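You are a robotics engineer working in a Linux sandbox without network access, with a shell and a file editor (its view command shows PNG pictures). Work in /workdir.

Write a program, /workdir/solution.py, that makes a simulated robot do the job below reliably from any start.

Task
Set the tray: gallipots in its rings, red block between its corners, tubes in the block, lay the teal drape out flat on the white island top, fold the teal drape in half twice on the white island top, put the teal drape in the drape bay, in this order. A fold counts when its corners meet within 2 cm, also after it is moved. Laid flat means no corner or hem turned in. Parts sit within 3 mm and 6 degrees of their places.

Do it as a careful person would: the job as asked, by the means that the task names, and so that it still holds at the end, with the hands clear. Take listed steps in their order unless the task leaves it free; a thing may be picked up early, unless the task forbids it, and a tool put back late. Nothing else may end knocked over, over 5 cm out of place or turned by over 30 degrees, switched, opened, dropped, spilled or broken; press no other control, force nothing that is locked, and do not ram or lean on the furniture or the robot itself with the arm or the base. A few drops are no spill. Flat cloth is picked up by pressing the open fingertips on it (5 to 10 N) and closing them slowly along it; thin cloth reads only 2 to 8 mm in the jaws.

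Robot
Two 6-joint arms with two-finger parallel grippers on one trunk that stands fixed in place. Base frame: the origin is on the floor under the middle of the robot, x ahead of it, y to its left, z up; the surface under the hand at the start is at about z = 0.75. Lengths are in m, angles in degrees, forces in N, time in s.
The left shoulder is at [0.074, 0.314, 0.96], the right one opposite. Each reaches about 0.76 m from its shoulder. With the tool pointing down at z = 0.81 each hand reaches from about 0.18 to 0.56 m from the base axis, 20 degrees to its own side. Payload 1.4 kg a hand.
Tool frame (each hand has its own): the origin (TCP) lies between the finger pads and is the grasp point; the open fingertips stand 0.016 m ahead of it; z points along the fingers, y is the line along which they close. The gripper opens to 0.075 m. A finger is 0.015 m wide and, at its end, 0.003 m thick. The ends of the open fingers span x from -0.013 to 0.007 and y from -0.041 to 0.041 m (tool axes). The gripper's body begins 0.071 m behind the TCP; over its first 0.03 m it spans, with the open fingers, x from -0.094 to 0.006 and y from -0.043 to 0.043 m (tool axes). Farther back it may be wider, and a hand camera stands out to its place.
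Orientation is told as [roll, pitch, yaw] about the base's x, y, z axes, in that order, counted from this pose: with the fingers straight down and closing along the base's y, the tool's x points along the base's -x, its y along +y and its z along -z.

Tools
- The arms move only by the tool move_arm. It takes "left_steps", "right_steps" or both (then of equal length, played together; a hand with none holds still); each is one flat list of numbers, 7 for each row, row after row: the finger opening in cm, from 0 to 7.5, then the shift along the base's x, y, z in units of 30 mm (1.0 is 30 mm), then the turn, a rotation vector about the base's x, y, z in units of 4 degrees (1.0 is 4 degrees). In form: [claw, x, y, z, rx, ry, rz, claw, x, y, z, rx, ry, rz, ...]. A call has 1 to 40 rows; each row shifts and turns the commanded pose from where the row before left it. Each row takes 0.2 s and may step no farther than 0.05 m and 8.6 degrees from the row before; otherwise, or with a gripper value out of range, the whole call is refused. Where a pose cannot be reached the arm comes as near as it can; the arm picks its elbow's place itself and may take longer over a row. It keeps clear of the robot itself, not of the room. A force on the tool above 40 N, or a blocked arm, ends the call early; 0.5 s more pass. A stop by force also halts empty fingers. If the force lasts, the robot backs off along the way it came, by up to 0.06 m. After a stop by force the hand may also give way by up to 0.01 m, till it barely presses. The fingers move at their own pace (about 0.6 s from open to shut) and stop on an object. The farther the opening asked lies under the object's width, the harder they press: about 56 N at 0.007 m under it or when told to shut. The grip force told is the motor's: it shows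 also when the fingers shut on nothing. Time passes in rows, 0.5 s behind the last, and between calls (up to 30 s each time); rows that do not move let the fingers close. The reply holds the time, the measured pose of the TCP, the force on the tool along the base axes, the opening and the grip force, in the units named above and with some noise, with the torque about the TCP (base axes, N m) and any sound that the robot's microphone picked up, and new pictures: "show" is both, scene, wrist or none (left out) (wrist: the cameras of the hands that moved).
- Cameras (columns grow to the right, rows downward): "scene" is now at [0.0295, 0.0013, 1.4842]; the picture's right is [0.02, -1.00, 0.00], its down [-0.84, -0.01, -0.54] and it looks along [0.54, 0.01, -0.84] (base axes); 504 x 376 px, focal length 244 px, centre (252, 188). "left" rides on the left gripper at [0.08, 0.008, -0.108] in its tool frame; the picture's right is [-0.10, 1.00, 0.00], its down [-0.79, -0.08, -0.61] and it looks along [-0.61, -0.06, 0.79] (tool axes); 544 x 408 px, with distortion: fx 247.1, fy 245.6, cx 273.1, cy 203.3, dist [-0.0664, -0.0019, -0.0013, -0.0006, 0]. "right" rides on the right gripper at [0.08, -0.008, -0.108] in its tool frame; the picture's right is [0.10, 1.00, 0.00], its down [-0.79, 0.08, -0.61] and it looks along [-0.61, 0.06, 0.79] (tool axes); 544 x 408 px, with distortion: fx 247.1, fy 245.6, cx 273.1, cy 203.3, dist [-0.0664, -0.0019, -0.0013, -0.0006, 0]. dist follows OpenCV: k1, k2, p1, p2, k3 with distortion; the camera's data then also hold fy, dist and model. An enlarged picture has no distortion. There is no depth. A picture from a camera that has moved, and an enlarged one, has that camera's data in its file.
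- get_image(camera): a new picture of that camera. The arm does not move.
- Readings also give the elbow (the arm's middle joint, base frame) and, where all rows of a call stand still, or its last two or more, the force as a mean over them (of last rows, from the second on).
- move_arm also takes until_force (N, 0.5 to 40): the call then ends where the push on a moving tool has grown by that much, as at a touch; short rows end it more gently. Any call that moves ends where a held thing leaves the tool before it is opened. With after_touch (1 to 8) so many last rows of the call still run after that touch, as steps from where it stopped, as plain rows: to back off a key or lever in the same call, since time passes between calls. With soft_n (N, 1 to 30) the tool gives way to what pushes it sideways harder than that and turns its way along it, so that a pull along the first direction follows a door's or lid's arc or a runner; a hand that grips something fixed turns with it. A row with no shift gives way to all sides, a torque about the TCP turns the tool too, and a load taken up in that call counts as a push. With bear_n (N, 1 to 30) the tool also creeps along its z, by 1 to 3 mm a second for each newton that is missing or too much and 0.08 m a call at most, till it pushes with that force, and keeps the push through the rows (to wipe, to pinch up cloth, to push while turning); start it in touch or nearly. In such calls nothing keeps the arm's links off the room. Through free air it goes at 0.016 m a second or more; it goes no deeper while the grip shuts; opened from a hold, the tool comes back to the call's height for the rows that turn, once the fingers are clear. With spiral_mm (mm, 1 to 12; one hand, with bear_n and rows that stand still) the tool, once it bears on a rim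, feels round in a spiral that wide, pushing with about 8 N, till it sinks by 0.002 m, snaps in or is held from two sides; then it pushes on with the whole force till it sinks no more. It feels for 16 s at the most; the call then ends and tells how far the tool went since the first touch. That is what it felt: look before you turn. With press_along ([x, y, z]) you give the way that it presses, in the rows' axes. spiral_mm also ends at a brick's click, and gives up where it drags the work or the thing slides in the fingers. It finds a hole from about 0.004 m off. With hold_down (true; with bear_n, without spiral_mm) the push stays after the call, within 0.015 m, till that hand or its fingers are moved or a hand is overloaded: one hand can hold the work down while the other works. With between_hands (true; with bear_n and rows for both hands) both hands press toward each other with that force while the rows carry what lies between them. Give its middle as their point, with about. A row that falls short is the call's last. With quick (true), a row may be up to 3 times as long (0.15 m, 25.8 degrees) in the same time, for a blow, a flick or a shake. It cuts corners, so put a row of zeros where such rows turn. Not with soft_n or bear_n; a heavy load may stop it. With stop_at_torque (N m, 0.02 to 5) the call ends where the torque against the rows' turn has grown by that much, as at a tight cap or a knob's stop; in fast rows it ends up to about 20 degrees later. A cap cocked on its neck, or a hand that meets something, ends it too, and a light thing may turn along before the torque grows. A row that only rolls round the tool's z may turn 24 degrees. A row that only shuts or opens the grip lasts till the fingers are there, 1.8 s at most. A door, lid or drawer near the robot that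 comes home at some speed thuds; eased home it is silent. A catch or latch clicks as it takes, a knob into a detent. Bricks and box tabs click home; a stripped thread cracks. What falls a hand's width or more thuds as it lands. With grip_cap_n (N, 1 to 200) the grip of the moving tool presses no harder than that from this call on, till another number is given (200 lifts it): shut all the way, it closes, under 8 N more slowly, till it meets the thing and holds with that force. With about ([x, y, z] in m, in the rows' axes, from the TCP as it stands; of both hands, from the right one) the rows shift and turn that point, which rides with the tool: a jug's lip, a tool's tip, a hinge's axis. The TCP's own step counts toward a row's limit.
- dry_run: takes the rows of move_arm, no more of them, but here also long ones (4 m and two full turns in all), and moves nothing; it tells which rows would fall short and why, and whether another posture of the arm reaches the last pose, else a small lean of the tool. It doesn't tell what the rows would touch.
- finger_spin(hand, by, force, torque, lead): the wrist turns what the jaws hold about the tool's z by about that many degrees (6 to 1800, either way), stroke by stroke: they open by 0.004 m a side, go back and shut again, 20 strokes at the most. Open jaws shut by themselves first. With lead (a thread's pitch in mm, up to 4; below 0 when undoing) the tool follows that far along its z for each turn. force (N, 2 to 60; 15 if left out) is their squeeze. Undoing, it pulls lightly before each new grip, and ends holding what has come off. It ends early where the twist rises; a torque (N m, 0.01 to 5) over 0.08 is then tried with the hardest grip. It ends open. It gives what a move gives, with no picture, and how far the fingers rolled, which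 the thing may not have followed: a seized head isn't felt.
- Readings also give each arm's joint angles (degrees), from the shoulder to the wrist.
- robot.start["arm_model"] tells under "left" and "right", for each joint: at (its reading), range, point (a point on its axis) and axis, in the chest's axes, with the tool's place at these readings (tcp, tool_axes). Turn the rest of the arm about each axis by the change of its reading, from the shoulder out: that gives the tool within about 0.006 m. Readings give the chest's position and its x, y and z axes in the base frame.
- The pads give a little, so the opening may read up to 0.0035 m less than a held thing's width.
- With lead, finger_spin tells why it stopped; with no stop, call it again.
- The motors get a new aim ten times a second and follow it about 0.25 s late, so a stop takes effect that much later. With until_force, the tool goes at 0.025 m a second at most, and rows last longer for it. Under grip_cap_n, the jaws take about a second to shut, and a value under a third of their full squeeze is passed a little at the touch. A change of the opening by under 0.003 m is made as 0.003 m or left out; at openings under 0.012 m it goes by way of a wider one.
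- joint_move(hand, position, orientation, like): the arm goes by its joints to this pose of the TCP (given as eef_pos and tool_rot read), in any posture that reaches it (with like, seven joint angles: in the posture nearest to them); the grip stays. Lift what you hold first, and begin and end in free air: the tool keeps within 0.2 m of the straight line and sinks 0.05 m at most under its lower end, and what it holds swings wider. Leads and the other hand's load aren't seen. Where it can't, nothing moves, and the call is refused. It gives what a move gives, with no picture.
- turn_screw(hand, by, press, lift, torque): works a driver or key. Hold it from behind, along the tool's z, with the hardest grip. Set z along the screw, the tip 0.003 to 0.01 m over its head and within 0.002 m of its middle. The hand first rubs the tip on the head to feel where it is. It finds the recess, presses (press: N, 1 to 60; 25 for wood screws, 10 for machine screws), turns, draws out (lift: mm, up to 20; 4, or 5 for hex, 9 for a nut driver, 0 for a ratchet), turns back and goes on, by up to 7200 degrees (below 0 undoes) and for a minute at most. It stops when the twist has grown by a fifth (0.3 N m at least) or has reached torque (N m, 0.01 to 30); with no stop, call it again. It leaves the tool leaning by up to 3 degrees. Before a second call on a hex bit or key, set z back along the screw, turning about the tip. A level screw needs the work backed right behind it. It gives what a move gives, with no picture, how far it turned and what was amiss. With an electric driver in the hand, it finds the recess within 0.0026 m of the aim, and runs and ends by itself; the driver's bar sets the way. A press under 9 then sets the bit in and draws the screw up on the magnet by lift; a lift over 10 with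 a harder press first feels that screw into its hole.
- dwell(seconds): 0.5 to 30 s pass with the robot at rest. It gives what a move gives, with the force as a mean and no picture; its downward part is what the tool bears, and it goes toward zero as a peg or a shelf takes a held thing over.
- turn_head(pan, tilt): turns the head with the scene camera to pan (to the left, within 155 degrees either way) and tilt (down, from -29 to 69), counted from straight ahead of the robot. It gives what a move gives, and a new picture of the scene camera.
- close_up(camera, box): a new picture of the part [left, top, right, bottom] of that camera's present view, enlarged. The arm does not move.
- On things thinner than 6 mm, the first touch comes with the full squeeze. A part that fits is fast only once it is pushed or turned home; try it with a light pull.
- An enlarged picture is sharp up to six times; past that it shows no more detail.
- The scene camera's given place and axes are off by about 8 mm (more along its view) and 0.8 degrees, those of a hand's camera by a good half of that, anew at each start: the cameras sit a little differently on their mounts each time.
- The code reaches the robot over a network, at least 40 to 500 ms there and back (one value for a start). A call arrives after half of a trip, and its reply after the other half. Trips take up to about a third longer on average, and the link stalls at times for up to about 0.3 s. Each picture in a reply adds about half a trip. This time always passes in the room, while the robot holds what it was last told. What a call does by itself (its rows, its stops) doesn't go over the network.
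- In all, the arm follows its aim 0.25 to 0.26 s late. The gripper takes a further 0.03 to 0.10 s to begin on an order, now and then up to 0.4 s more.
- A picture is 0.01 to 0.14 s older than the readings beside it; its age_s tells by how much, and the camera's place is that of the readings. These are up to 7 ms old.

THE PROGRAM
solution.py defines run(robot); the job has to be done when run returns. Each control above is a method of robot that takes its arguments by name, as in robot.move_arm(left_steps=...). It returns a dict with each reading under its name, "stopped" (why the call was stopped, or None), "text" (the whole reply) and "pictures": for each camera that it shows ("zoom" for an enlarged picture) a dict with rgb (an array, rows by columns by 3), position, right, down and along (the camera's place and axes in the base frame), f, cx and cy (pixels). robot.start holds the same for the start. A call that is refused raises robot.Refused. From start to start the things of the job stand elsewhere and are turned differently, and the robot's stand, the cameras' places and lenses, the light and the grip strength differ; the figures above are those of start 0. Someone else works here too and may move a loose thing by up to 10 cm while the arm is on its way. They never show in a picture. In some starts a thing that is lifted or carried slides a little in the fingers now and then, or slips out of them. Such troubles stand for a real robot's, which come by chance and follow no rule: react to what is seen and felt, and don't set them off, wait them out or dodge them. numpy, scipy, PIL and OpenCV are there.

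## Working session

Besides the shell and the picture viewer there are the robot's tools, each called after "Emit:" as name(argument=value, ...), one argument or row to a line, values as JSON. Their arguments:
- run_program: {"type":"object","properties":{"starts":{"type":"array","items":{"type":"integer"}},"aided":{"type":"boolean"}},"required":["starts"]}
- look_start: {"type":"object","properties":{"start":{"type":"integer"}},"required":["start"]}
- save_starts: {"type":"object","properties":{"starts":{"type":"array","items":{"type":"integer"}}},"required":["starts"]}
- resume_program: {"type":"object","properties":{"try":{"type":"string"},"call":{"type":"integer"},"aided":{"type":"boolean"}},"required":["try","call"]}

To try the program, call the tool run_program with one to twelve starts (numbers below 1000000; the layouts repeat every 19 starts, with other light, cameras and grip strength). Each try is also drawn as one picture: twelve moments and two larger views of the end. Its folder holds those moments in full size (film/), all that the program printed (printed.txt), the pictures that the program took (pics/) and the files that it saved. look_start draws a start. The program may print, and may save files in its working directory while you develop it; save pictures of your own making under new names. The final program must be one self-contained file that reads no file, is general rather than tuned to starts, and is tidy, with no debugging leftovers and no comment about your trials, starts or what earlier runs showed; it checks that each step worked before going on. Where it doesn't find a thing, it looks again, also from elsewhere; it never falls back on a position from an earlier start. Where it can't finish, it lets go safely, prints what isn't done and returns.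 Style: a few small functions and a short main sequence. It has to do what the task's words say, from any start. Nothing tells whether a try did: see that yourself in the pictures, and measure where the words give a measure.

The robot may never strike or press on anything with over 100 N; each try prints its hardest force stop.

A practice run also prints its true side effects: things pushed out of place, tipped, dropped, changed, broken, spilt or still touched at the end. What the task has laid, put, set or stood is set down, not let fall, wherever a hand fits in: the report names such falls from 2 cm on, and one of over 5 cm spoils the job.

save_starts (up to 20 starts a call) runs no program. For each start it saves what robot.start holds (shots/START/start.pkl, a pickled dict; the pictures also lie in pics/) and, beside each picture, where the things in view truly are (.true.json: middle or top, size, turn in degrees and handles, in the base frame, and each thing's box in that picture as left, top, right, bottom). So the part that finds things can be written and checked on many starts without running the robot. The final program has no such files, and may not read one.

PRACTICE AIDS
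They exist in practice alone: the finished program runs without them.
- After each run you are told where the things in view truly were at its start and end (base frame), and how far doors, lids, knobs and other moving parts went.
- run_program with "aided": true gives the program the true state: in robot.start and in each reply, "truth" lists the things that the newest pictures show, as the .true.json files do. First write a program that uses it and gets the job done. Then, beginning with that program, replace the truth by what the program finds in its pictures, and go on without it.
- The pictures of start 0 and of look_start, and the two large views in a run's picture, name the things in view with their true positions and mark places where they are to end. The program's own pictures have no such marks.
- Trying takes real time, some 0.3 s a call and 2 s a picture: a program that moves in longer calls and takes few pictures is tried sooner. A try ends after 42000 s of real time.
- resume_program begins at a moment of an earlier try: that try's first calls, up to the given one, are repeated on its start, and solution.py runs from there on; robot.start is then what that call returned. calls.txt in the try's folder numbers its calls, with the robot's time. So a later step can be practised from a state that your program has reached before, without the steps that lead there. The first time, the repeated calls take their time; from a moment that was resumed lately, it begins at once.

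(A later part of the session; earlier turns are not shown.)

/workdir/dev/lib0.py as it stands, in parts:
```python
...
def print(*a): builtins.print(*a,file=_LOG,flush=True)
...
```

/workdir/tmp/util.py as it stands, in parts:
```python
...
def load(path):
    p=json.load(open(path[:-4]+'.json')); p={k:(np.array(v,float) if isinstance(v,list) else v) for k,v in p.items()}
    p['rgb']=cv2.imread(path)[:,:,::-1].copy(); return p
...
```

View /workdir/tmp/m.png

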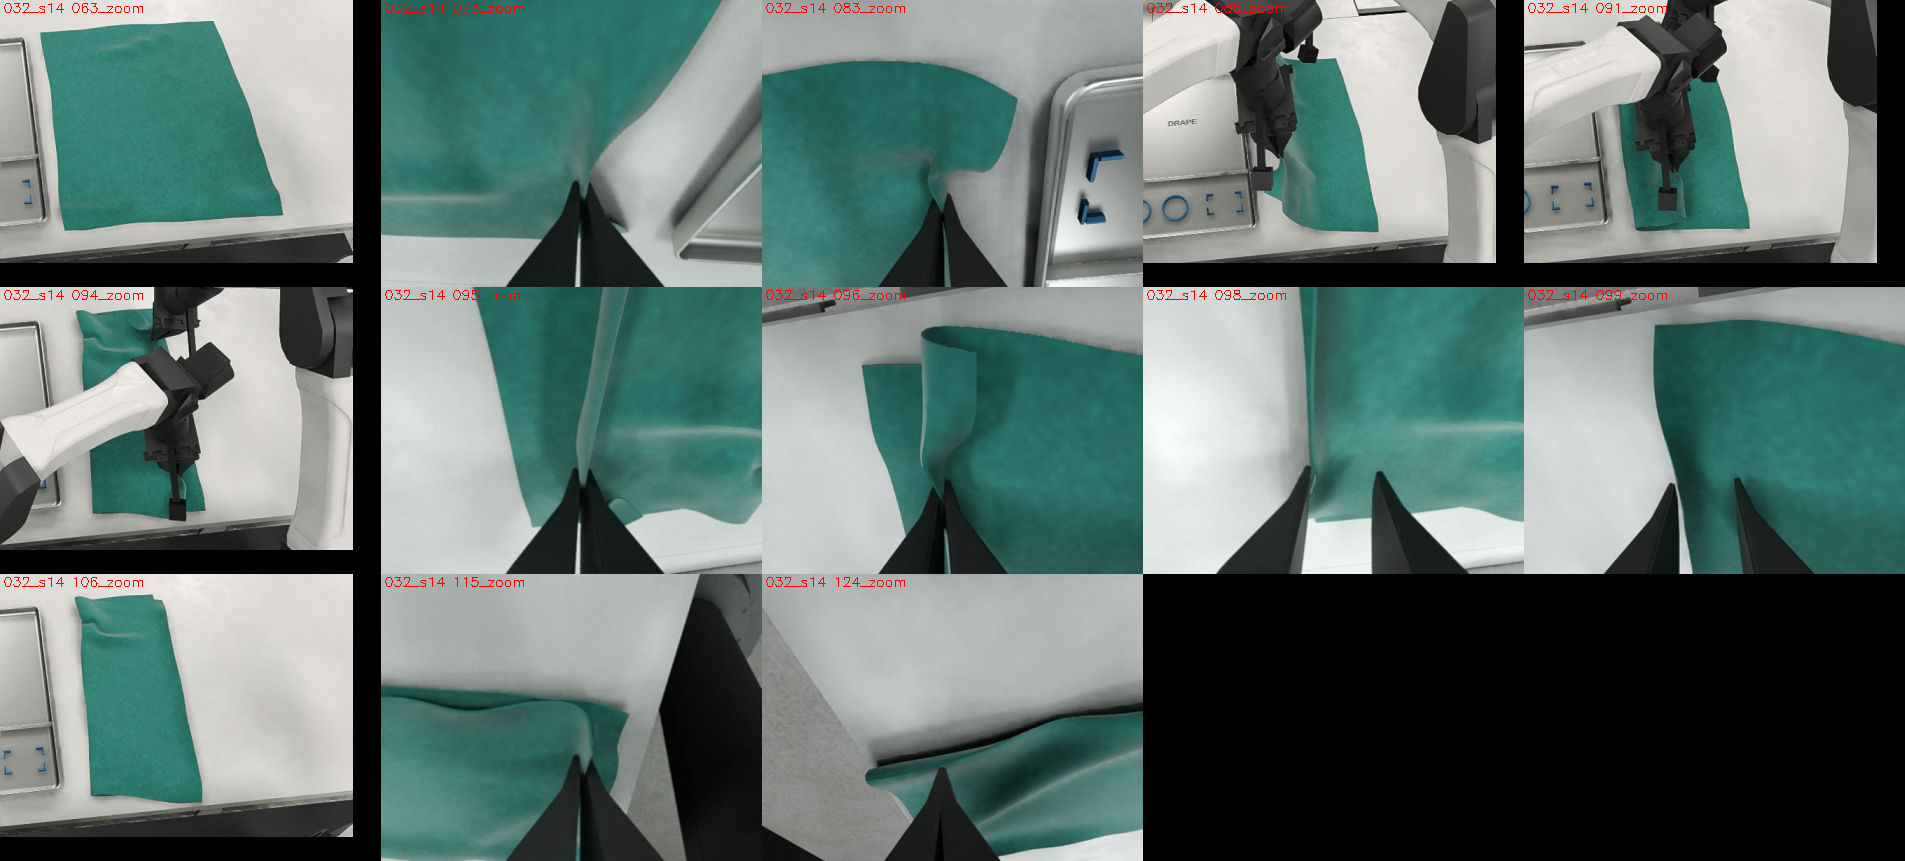

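```bash
cd /workdir
python3 - <<'E'
import json,glob,numpy as np,cv2
ims=[]
for s in range(19):
    f=glob.glob(f'shots/{s}/pics/*scene.true.json')[0]; T=json.load(open(f))
    T=T if isinstance(T,list) else T.get('things',T)
    t=[x for x in T if x['name']=='teal drape'][0]; c=np.array(t['own_corners'])
    print(s,(c[:,:2]*1000).round().astype(int).tolist(),round(np.linalg.norm(c[0]-c[1]),3),round(np.degrees(np.arctan2(*(c[0]-c[1])[1::-1]))-90),t['size'],t.get('lies_open'))
    if s in(0,3,9,10,12,15):
        im=cv2.imread(f.replace('.true.json','.png')); ims.append(cv2.resize(im[90:320,220:504],None,fx=1.8,fy=1.8))
cv2.imwrite('tmp/m.png',np.vstack([np.hstack(ims[:3]),np.hstack(ims[3:])]))
E
```

```text
Traceback (most recent call last):
  File "<stdin>", line 7, in <module>
KeyError: 'size'
```

View /workdir/tmp/m.png

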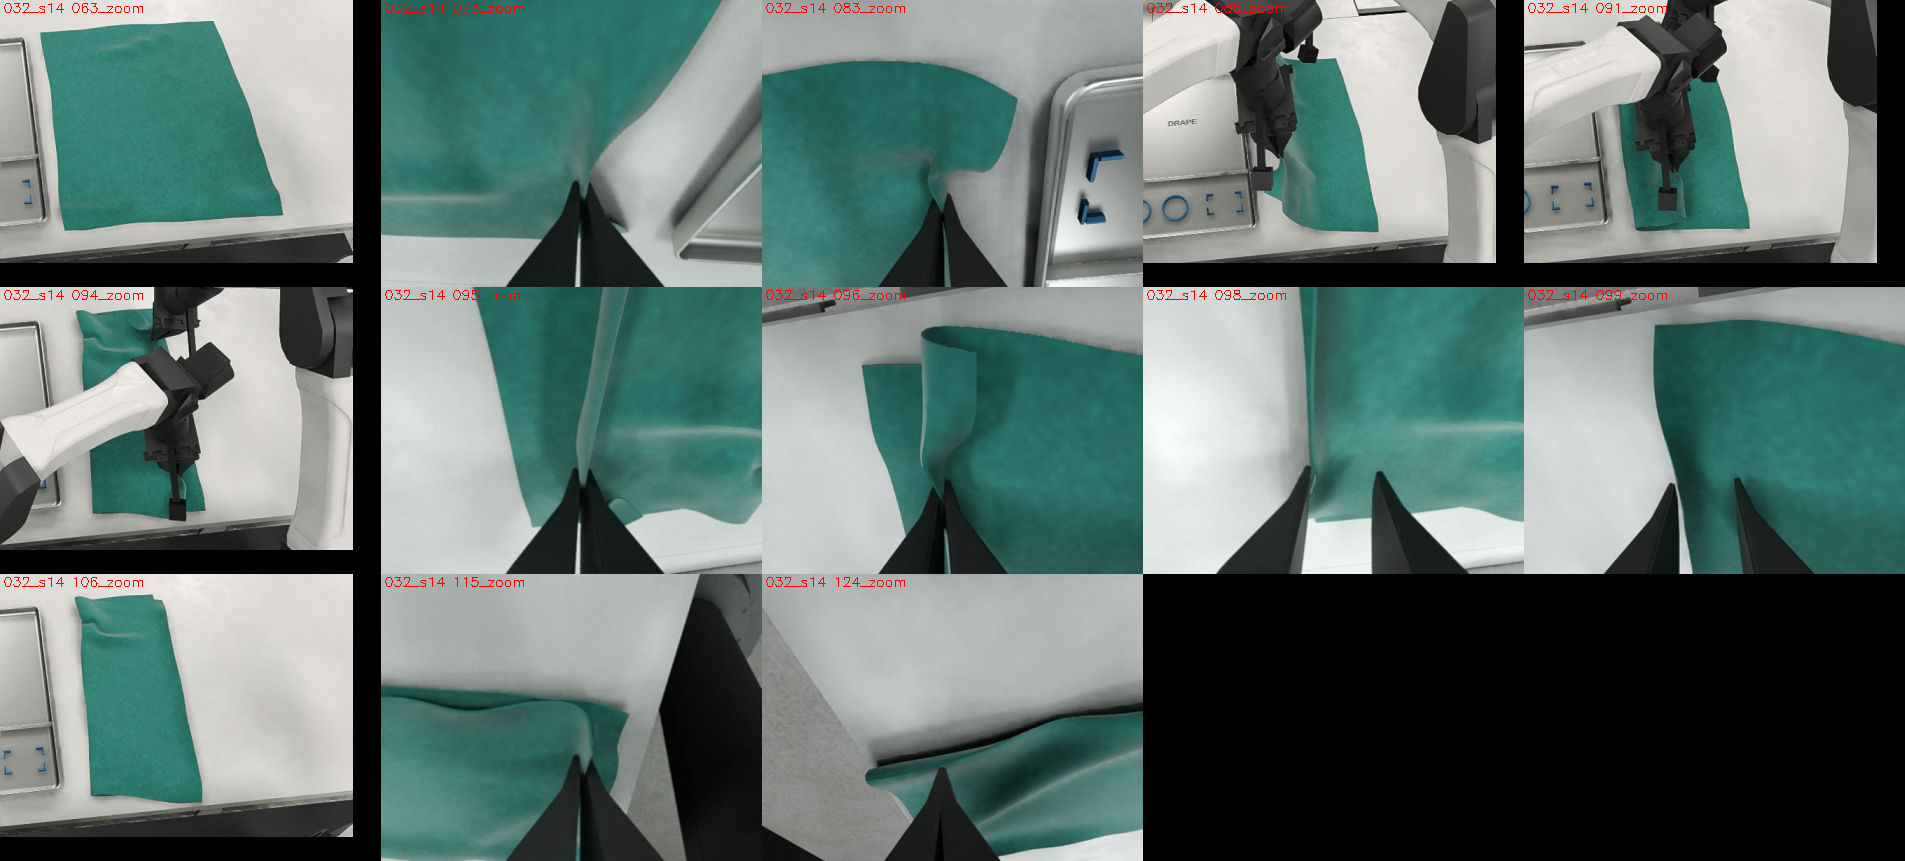

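```bash
cd /workdir; python3 - <<'E'
import json,glob,numpy as np,cv2
ims=[]
for s in range(19):
    f=glob.glob(f'shots/{s}/pics/*scene.true.json')[0]; T=json.load(open(f))
    T=T if isinstance(T,list) else T.get('things',T)
    t=[x for x in T if x['name']=='teal drape'][0]; c=np.array(t['own_corners'])
    print(s,(c[:,:2]*1000).round().astype(int).tolist(),round(np.linalg.norm(c[0]-c[1]),3),round(np.degrees(np.arctan2(*(c[0]-c[1])[1::-1]))-90),t.get('lies_open'))
    if s in(0,3,9,10,12,15):
        im=cv2.imread(f.replace('.true.json','.png')); ims.append(cv2.resize(im[110:320,240:504],None,fx=1.4,fy=1.4))
cv2.imwrite('tmp/m.png',np.vstack([np.hstack(ims[:3]),np.hstack(ims[3:])]))
E
```

```text
0 [[354, -88], [280, -433], [496, -380], [569, -50]] 0.353 -12 0.48
1 [[325, -72], [269, -420], [482, -356], [538, -23]] 0.352 -9 0.47
2 [[236, -142], [249, -494], [446, -390], [435, -53]] 0.352 2 0.48
3 [[363, -15], [259, -352], [479, -318], [580, 4]] 0.353 -17 0.47
4 [[305, -148], [378, -493], [554, -357], [486, -26]] 0.353 12 0.47
5 [[399, -21], [286, -355], [508, -327], [617, -9]] 0.353 -19 0.48
6 [[348, -21], [283, -368], [497, -309], [562, 22]] 0.353 -11 0.48
7 [[322, -57], [308, -410], [512, -320], [527, 17]] 0.353 -2 0.47
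8 [[322, -99], [283, -450], [492, -375], [533, -41]] 0.353 -6 0.48
9 [[314, -248], [423, -584], [583, -430], [482, -108]] 0.353 18 0.48
10 [[338, -164], [444, -501], [605, -347], [507, -26]] 0.353 17 0.47
11 [[376, -21], [332, -371], [543, -300], [587, 35]] 0.353 -7 0.47
12 [[328, -41], [319, -394], [522, -301], [532, 36]] 0.353 -1 0.48
13 [[237, -18], [267, -370], [458, -257], [432, 80]] 0.353 5 0.47
14 [[260, -202], [279, -554], [473, -445], [458, -109]] 0.353 3 0.47
15 [[265, -245], [379, -579], [537, -422], [430, -102]] 0.353 19 0.48
16 [[333, -114], [246, -456], [464, -411], [549, -84]] 0.353 -14 0.48
17 [[300, -92], [216, -435], [434, -387], [516, -61]] 0.353 -14 0.48
18 [[267, -152], [363, -491], [529, -342], [439, -18]] 0.352 16 0.48
```

```bash
cd /workdir && ls && ls dev && cat dev/p1_base.py
```

```text
__pycache__
b.sh
dev
pics
r.sh
runs
shots
solution.py
start0
tmp
c0.py
c1.py
c2.py
c3.py
c4.py
c5.py
c6.py
c7.py
dbg.py
e1.py
e10.py
e11.py
e12.py
e13.py
e2.py
e3.py
e4.py
e5.py
e6.py
e7.py
e8.py
e9.py
lib0.py
p1_base.py
p2_calib.py
p4_drape_sight.py
"""Sets the transfer tray, then spreads the teal drape, folds it twice and lays it in its bay."""
import cv2
import numpy as np
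from scipy.optimize import least_squares
from scipy.spatial.transform import Rotation

TOP = 0.75                     # height of the island top
FLOOR = TOP + 0.004            # height of the tray's floor
UP = np.array([0.0, 0.0, 1.0])
FINGERS_DOWN = np.diag([-1.0, 1.0, -1.0])
OPEN = 0.075


class Failed(Exception):
    """A step did not work, and trying again has not helped."""


# ---------------------------------------------------------------- geometry

def turn(vector):
    return cv2.Rodrigues(np.asarray(vector, float))[0]


def turn_between(a, b):
    return Rotation.from_matrix(b[:3, :3] @ a[:3, :3].T).as_rotvec()


def frame(origin, axes=np.eye(3)):
    pose = np.eye(4)
    pose[:3, :3], pose[:3, 3] = axes, origin
    return pose


def shifted(pose, shift, spin=(0, 0, 0)):
    """The pose moved, and turned about its own origin, in base axes."""
    return frame(pose[:3, 3] + shift, turn(spin) @ pose[:3, :3])


def gap(a, b):
    return np.r_[b[:3, 3] - a[:3, 3], turn_between(a, b)]


def placed(pose, points):
    return np.asarray(points, float) @ pose[:3, :3].T + pose[:3, 3]


def level(xy, z):
    return np.array([xy[0], xy[1], z])


def unit(vector):
    return vector / np.linalg.norm(vector, axis=-1, keepdims=True)


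def heading(vector):
    return np.degrees(np.arctan2(vector[1], vector[0]))


def toward(yaw):
    return np.array([np.cos(np.radians(yaw)), np.sin(np.radians(yaw)), 0.0])


def wrapped(angle, period=360):
    return (angle + period / 2) % period - period / 2


def hand_pose(point, yaw, lean=0.0):
    """Tool pose with a level closing line, the fingers leaning towards yaw."""
    return frame(point, turn(UP * np.radians(yaw)) @ turn([0, -np.radians(lean), 0]) @ FINGERS_DOWN)


class View:
    """A picture with its camera: `told` is the camera's pose as read, `pose` the corrected one."""

    def __init__(self, picture, correct):
        axes = np.stack([picture["right"], picture["down"], picture["along"]], axis=1)
        self.told = frame(picture["position"], Rotation.from_matrix(axes).as_matrix())
        self.correct = correct
        self.pose = correct(self.told)
        self.lens = np.array([[picture["f"], 0, picture["cx"] - 0.5],
                              [0, picture.get("fy", picture["f"]), picture["cy"] - 0.5], [0, 0, 1]])
        self.dist = np.array(picture.get("dist", np.zeros(5)), float)
        self.rgb = balanced(picture["rgb"])
        self.size = np.array(self.rgb.shape[1::-1])

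    @property
    def origin(self):
        return self.pose[:3, 3]

    def project(self, points):
        local = placed(np.linalg.inv(self.pose), points)
        flat = local[..., :2] / np.maximum(local[..., 2:], 1e-3)
        x, y = np.moveaxis(np.clip(flat, -1.6, 1.6), -1, 0)
        k1, k2, p1, p2, k3 = self.dist
        r2 = x * x + y * y
        k = 1 + r2 * (k1 + r2 * (k2 + r2 * k3))
        bent = [x * k + 2 * p1 * x * y + p2 * (r2 + 2 * x * x), y * k + 2 * p2 * x * y + p1 * (r2 + 2 * y * y)]
        return np.stack(bent, axis=-1) * self.lens.diagonal()[:2] + self.lens[:2, 2]

    def local_rays(self, pixels):
        pixels = np.asarray(pixels, float).reshape(-1, 1, 2)
        if not len(pixels):
            return np.zeros((0, 3))
        flat = cv2.undistortPointsIter(pixels, self.lens, self.dist, None, None, (3, 20, 1e-6))[:, 0]
        return np.c_[flat, np.ones(len(flat))]

    def rays(self, pixels):
        return self.local_rays(pixels) @ self.pose[:3, :3].T

    def on_level(self, pixels, z):
        return meet_level(self.origin, self.rays(pixels), z)

    def shows(self, pixels, margin=3):
        return np.all((pixels > margin) & (pixels < self.size - 1 - margin), axis=-1)

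    def sample(self, image, points):
        return sample(image, self.project(points))


def meet_level(origin, rays, z):
    return origin + rays * ((z - origin[2]) / np.minimum(rays[:, 2], -1e-6))[:, None]


def sample(image, pixels):
    """Image values at fractional pixels, which come as rows by columns by 2."""
    pixels = pixels.astype(np.float32)
    return cv2.remap(image, pixels[..., 0], pixels[..., 1], cv2.INTER_LINEAR, borderMode=cv2.BORDER_REPLICATE)


def balanced(rgb):
    """The picture without its colour cast, judged from the pixels that are nearly grey."""
    some = rgb[::4, ::4].reshape(-1, 3).astype(np.float32)
    some = some[(some.max(1) < 250) & (some.min(1) > 0.55 * some.max(1)) & (some.min(1) > 50)]
    cast = np.median(some / some.mean(1, keepdims=True), axis=0) if len(some) > 50 else np.ones(3)
    return (rgb / cast).astype(np.float32)


# ---------------------------------------------------------------- arms

JOINTS = [0, 1, 3, 4, 5, 6]                                    # the third reading is no joint
FRICTION = np.radians([0.2, 0.55, 0.45, 0.45, 0.4, 0.35])      # how far a moving joint trails its aim
STIFFNESS = np.array([80.0, 80, 80, 20, 10, 10])               # N m / rad
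ELBOW_BENT = np.radians(27)
STAND = np.array([0.17, 0.44, 0.852])                          # the arms keep out of this box round the robot
HAND_BALLS = np.array([[0.08, 0, -0.108, 0.026], [0.03, 0, -0.14, 0.015],          # camera and its rod
                       [-0.044, 0.018, -0.112, 0.046], [-0.044, -0.018, -0.112, 0.046],
                       [-0.01, 0.042, -0.09, 0.018], [-0.01, -0.042, -0.09, 0.018], [-0.03, 0, -0.06, 0.035]])
LINK_RADII = (0.06, 0.045, 0.04, 0.04)


class Arm:
    """Kinematics of one arm, with the errors of its joint readings and of its camera's mount."""

    def __init__(self, side, start):
        model, chest = start["arm_model"][side], np.array(start["chest position"])
        self.side = side
        self.zero = np.radians(model["at"])[JOINTS]
        self.limits = np.radians(model["range"])[JOINTS] + np.radians([4, -4])
        self.limits[2, 0] = ELBOW_BENT
        self.points = np.array(model["point"])[JOINTS] + chest
        self.axes = unit(np.array(model["axis"])[JOINTS])
        self.tool = frame(model["tcp"] + chest, Rotation.from_matrix(np.transpose(model["tool_axes"])).as_matrix())
        self.offsets, self.mount = np.zeros(6), np.zeros(6)
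        self.lead = np.array([-FRICTION, FRICTION])   # aim minus angle, turning down and up
        self.way = np.zeros(6)
        self.obstacles = np.zeros((0, 4))
        self.read(start)
        self.aim, self.opening = self.angles, OPEN

    def read(self, reply):
        axes = Rotation.from_euler("xyz", reply[self.side + "_tool_rot"], degrees=True).as_matrix()
        told = frame(reply[self.side + "_eef_pos"], axes @ FINGERS_DOWN)
        self.angles = np.radians(reply[self.side + "_joint angles"])[JOINTS]
        pose, jacobian = self.forward(self.angles)
        weight = np.array([1, 1, 1, 0.1, 0.1, 0.1])
        self.angles = self.angles + damped_solve(jacobian * weight[:, None], gap(pose, told) * weight, 0.05)
        self.told = told
        self.width = reply[self.side + "_width"]
        self.force = np.array(reply[self.side + "_contact_force"])

    def chain(self, angles):
        """The joints' points and axes, and the tool's pose, at these joint angles."""
        chain, points, axes = np.eye(4), [], []
        for point, axis, angle in zip(self.points, self.axes, angles - self.zero):
            points.append(placed(chain, point))
            axes.append(chain[:3, :3] @ axis)
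            spin = turn(axis * angle)
            chain = chain @ frame(point - spin @ point, spin)
        return np.array(points), np.array(axes), chain @ self.tool

    def forward(self, angles):
        """Tool pose and Jacobian at these joint angles."""
        points, axes, pose = self.chain(angles)
        return pose, np.vstack([np.cross(axes, pose[:3, 3] - points).T, axes.T])

    def hull(self, angles):
        """Balls, as x, y, z and radius, that cover the hand and then the arm."""
        points, _, pose = self.chain(angles)
        links = [np.c_[np.linspace(a, b, 7), np.full(7, radius)]
                 for a, b, radius in zip(points[1:], points[2:], LINK_RADII)]
        return np.vstack([np.c_[placed(pose, HAND_BALLS[:, :3]), HAND_BALLS[:, 3]], *links])

    def solve(self, pose, angles=None):
        """Joint readings that put the tool at this true pose, and whether they reach it."""
        if angles is None:
            swing = np.radians(self.bearing(pose[:3, 3])) * self.axes[0, 2]
            angles = np.r_[swing, np.radians([25, 95, 50, 90, 0])]
        weight = np.array([1, 1, 1, 0.2, 0.2, 0.2])
        for _ in range(30):
            now, jacobian = self.forward(angles + self.offsets)
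            error = gap(now, pose) * weight
            if np.linalg.norm(error) < 5e-5:
                break
            step = damped_solve(jacobian * weight[:, None], error, 0.01)
            angles = np.clip(angles + step * min(1, 0.4 / np.abs(step).max()), *self.limits.T)
        return angles, np.linalg.norm(error) < 1e-3

    def reaches(self, *poses):
        """Whether the poses are within reach, with some room to spare, and clear of what is around."""
        solved = (self.solve(pose) for pose in poses)
        return all(found and np.all(np.abs(angles[:, None] - self.limits) > 0.05) and self.room(angles) > 0
                   for angles, found in solved)

    def room(self, angles):
        """The hand's distance from the robot's stand, from the tray's rim and from what stands up."""
        told, true = self.hull(angles)[:len(HAND_BALLS)], self.hull(angles + self.offsets)
        stand = (np.abs(told[:, :3]) - told[:, 3:] - STAND).max(1).min()
        return min(stand, (true[:, 2] - true[:, 3]).min() - TOP - 0.025, ball_gap(true, self.obstacles))

    def bearing(self, point):
        return heading(point - self.points[0])

    def true_tool(self, angles, told, offsets):
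        return self.forward(angles + offsets)[0] @ np.linalg.inv(self.forward(angles)[0]) @ told

    @property
    def pose(self):
        return self.true_tool(self.angles, self.told, self.offsets)

    @property
    def point(self):
        return self.pose[:3, 3]

    def camera_correction(self):
        """A function from the camera's told pose to its true one, for the present posture."""
        angles, told = self.angles, self.told

        def correct(camera, errors=None):
            errors = np.r_[self.offsets, self.mount] if errors is None else errors
            on_tool = shifted(np.linalg.inv(told) @ camera, errors[6:9], errors[9:])
            return self.true_tool(angles, told, errors[:6]) @ on_tool
        return correct

    def aims(self, poses, push):
        """Joint aims that follow the poses, leading friction and pushing with the given force."""
        angles, aims = self.angles, []
        for pose in poses:
            before, angles = angles, self.solve(pose, angles)[0]
            if np.linalg.norm(self.forward(angles + self.offsets)[0][:3, 3] - pose[:3, 3]) > 0.01:
                raise Failed(f"a place is out of the {self.side} arm's reach")
            self.way = np.clip(self.way + (angles - before) / np.radians(0.06), -1, 1)
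            lead = (self.lead[0] * (1 - self.way) + self.lead[1] * (1 + self.way)) / 2
            aims.append(angles + lead + self.forward(angles)[1][:3].T @ push / STIFFNESS)
        self.goal = angles
        return aims

    def learn_lead(self):
        self.aim = self.angles + np.clip(self.aim - self.angles, -0.035, 0.035)
        short = np.clip(self.goal - self.angles, -0.01, 0.01) * 0.6
        self.lead += np.outer([1, 0], short * (self.way < -0.5)) + np.outer([0, 1], short * (self.way > 0.5))
        self.lead = np.clip(self.lead, np.array([-3 * FRICTION, -FRICTION]), np.array([FRICTION, 3 * FRICTION]))

    def row(self, aim, opening):
        step = gap(self.forward(self.aim)[0], self.forward(aim)[0])
        self.aim = aim
        return [opening * 100, *(step[:3] / 0.03), *(np.degrees(step[3:]) / 4)]


def ball_gap(some, others):
    gaps = np.linalg.norm(some[:, None, :3] - others[:, :3], axis=2) - some[:, 3:] - others[:, 3]
    return gaps.min(initial=1.0)


def damped_solve(matrix, wanted, damping):
    return matrix.T @ np.linalg.solve(matrix @ matrix.T + damping ** 2 * np.eye(len(wanted)), wanted)


def steps_needed(a, b, shift, degrees):
    step = gap(a, b)
    return max(1, int(np.ceil(max(np.linalg.norm(step[:3]) / shift, np.degrees(np.linalg.norm(step[3:])) / degrees))))


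class Rig:
    """The robot: moves its arms along true poses and takes pictures with corrected cameras."""

    def __init__(self, robot):
        self.robot = robot
        self.left, self.right = self.arms = [Arm(side, robot.start) for side in ("left", "right")]
        self.head_errors = np.zeros(6)
        self.scene = self.view(robot.start["pictures"]["scene"])

    def view(self, picture, arm=None):
        return View(picture, arm.camera_correction() if arm else self.correct_head)

    def correct_head(self, camera, errors=None):
        errors = self.head_errors if errors is None else errors
        return camera @ frame(errors[:3], turn(errors[3:]))

    def call(self, tool, **arguments):
        reply = getattr(self.robot, tool)(**arguments)
        for arm in self.arms:
            if arm.side + "_eef_pos" in reply:
                arm.read(reply)
        return reply

    def look(self, arm=None):
        """A whole picture from this arm's camera, or from the head's."""
        camera = arm.side if arm else "scene"
        view = self.view(self.call("get_image", camera=camera)["pictures"][camera], arm)
        if not arm:
            self.scene = view
        return view

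    def zoom(self, points):
        """A picture from the head's camera, enlarged to hold these points."""
        pixels, size = self.scene.project(points), self.scene.size
        half = size / 2 * np.clip((np.ptp(pixels, axis=0) / size).max(), 1 / 6, 1)
        middle = np.clip((pixels.min(0) + pixels.max(0)) / 2, half, size - half)
        box = [int(round(edge)) for edge in (*(middle - half), *(middle + half))]
        return self.view(self.call("close_up", camera="scene", box=box)["pictures"]["zoom"])

    def play(self, aims, openings=None, **options):
        """Sends the arms through joint aims; returns why they were stopped, or None."""
        if self.clearance(aims) < 0.008:
            raise Failed("the arms would get in each other's way")
        rows = {arm: [] for arm in aims}
        for index in range(len(next(iter(aims.values())))):
            ends = {arm: (arm.aim, aims[arm][index]) for arm in aims}
            parts = max(steps_needed(arm.forward(a)[0], arm.forward(b)[0], 0.047, 8) for arm, (a, b) in ends.items())
            for arm, (a, b) in ends.items():
                opening = openings[arm][index] if openings else arm.opening
                rows[arm] += [arm.row(a + (b - a) * (part + 1) / parts, opening) for part in range(parts)]
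                arm.opening = opening
        for first in range(0, len(next(iter(rows.values()))), 40):
            steps = {arm.side + "_steps": np.ravel(rows[arm][first:first + 40]).tolist() for arm in aims}
            reply = self.call("move_arm", **steps, **options)
            halted = [arm for arm in aims if reply["stopped"] or f"{arm.side} hand out of reach" in reply["text"]]
            for arm in halted:
                arm.aim, arm.way = arm.angles, np.zeros(6)
            if halted:
                return reply["stopped"] or "out of reach"
        return None

    def clearance(self, aims):
        """How near the arms come to each other on their way through these joint aims."""
        count = len(next(iter(aims.values())))
        hulls = [[arm.hull(angles + arm.offsets) for angles in aims.get(arm, [arm.angles] * count)] for arm in self.arms]
        return min(map(ball_gap, *hulls))

    def move(self, paths, speed=0.18, push=(0, 0, 0), learn=True, **options):
        """Takes each arm in straight lines through its poses, all in step."""
        last, poses = {arm: arm.pose for arm in paths}, {arm: [] for arm in paths}
        for index in range(len(next(iter(paths.values())))):
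            count = max(steps_needed(last[arm], paths[arm][index], speed * 0.2, 7.5) for arm in paths)
            for arm in paths:
                step = gap(last[arm], paths[arm][index])
                poses[arm] += [shifted(last[arm], step[:3] * part, step[3:] * part)
                               for part in np.arange(1, count + 1) / count]
                last[arm] = paths[arm][index]
        stopped = self.play({arm: arm.aims(poses[arm], np.array(push)) for arm in paths}, **options)
        if learn and not stopped and not np.any(push):
            for arm in paths:
                arm.learn_lead()
        return stopped

    def travel(self, goals, **options):
        """Swings each arm through the free air to its pose, round its own base and evenly in height."""
        if not all(arm.solve(pose)[1] for arm, pose in goals.items()):
            raise Failed("a place is out of reach")
        ends = {arm: (arm.angles, arm.solve(pose)[0]) for arm, pose in goals.items()}
        count = max(max(steps_needed(arm.pose, goals[arm], 0.033, 5.5), int(np.abs(b - a).max() / 0.11))
                    for arm, (a, b) in ends.items())
        paths = {arm: [arm.forward(angles + arm.offsets)[0] for angles in np.linspace(a, b, count + 1)[1:]]
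                 for arm, (a, b) in ends.items()}
        for arm, path in paths.items():
            for pose, z in zip(path, np.linspace(arm.point[2], path[-1][2, 3], count + 1)[1:]):
                pose[2, 3] = z
        return self.move(paths, speed=0.23, **options)

    def settle(self, poses, within=0.001, tries=4):
        """Repeats a move until friction leaves the tools no farther off than that."""
        for _ in range(tries):
            off = {arm: [pose] for arm, pose in poses.items() if np.linalg.norm(pose[:3, 3] - arm.point) > within}
            if not off or self.move(off):
                break

    def grip(self, arms, opening, steps=1, **options):
        openings = {arm: np.linspace(arm.opening, opening, steps + 1)[1:] for arm in arms}
        return self.play({arm: [arm.aim] * steps for arm in arms}, openings, **options)
```

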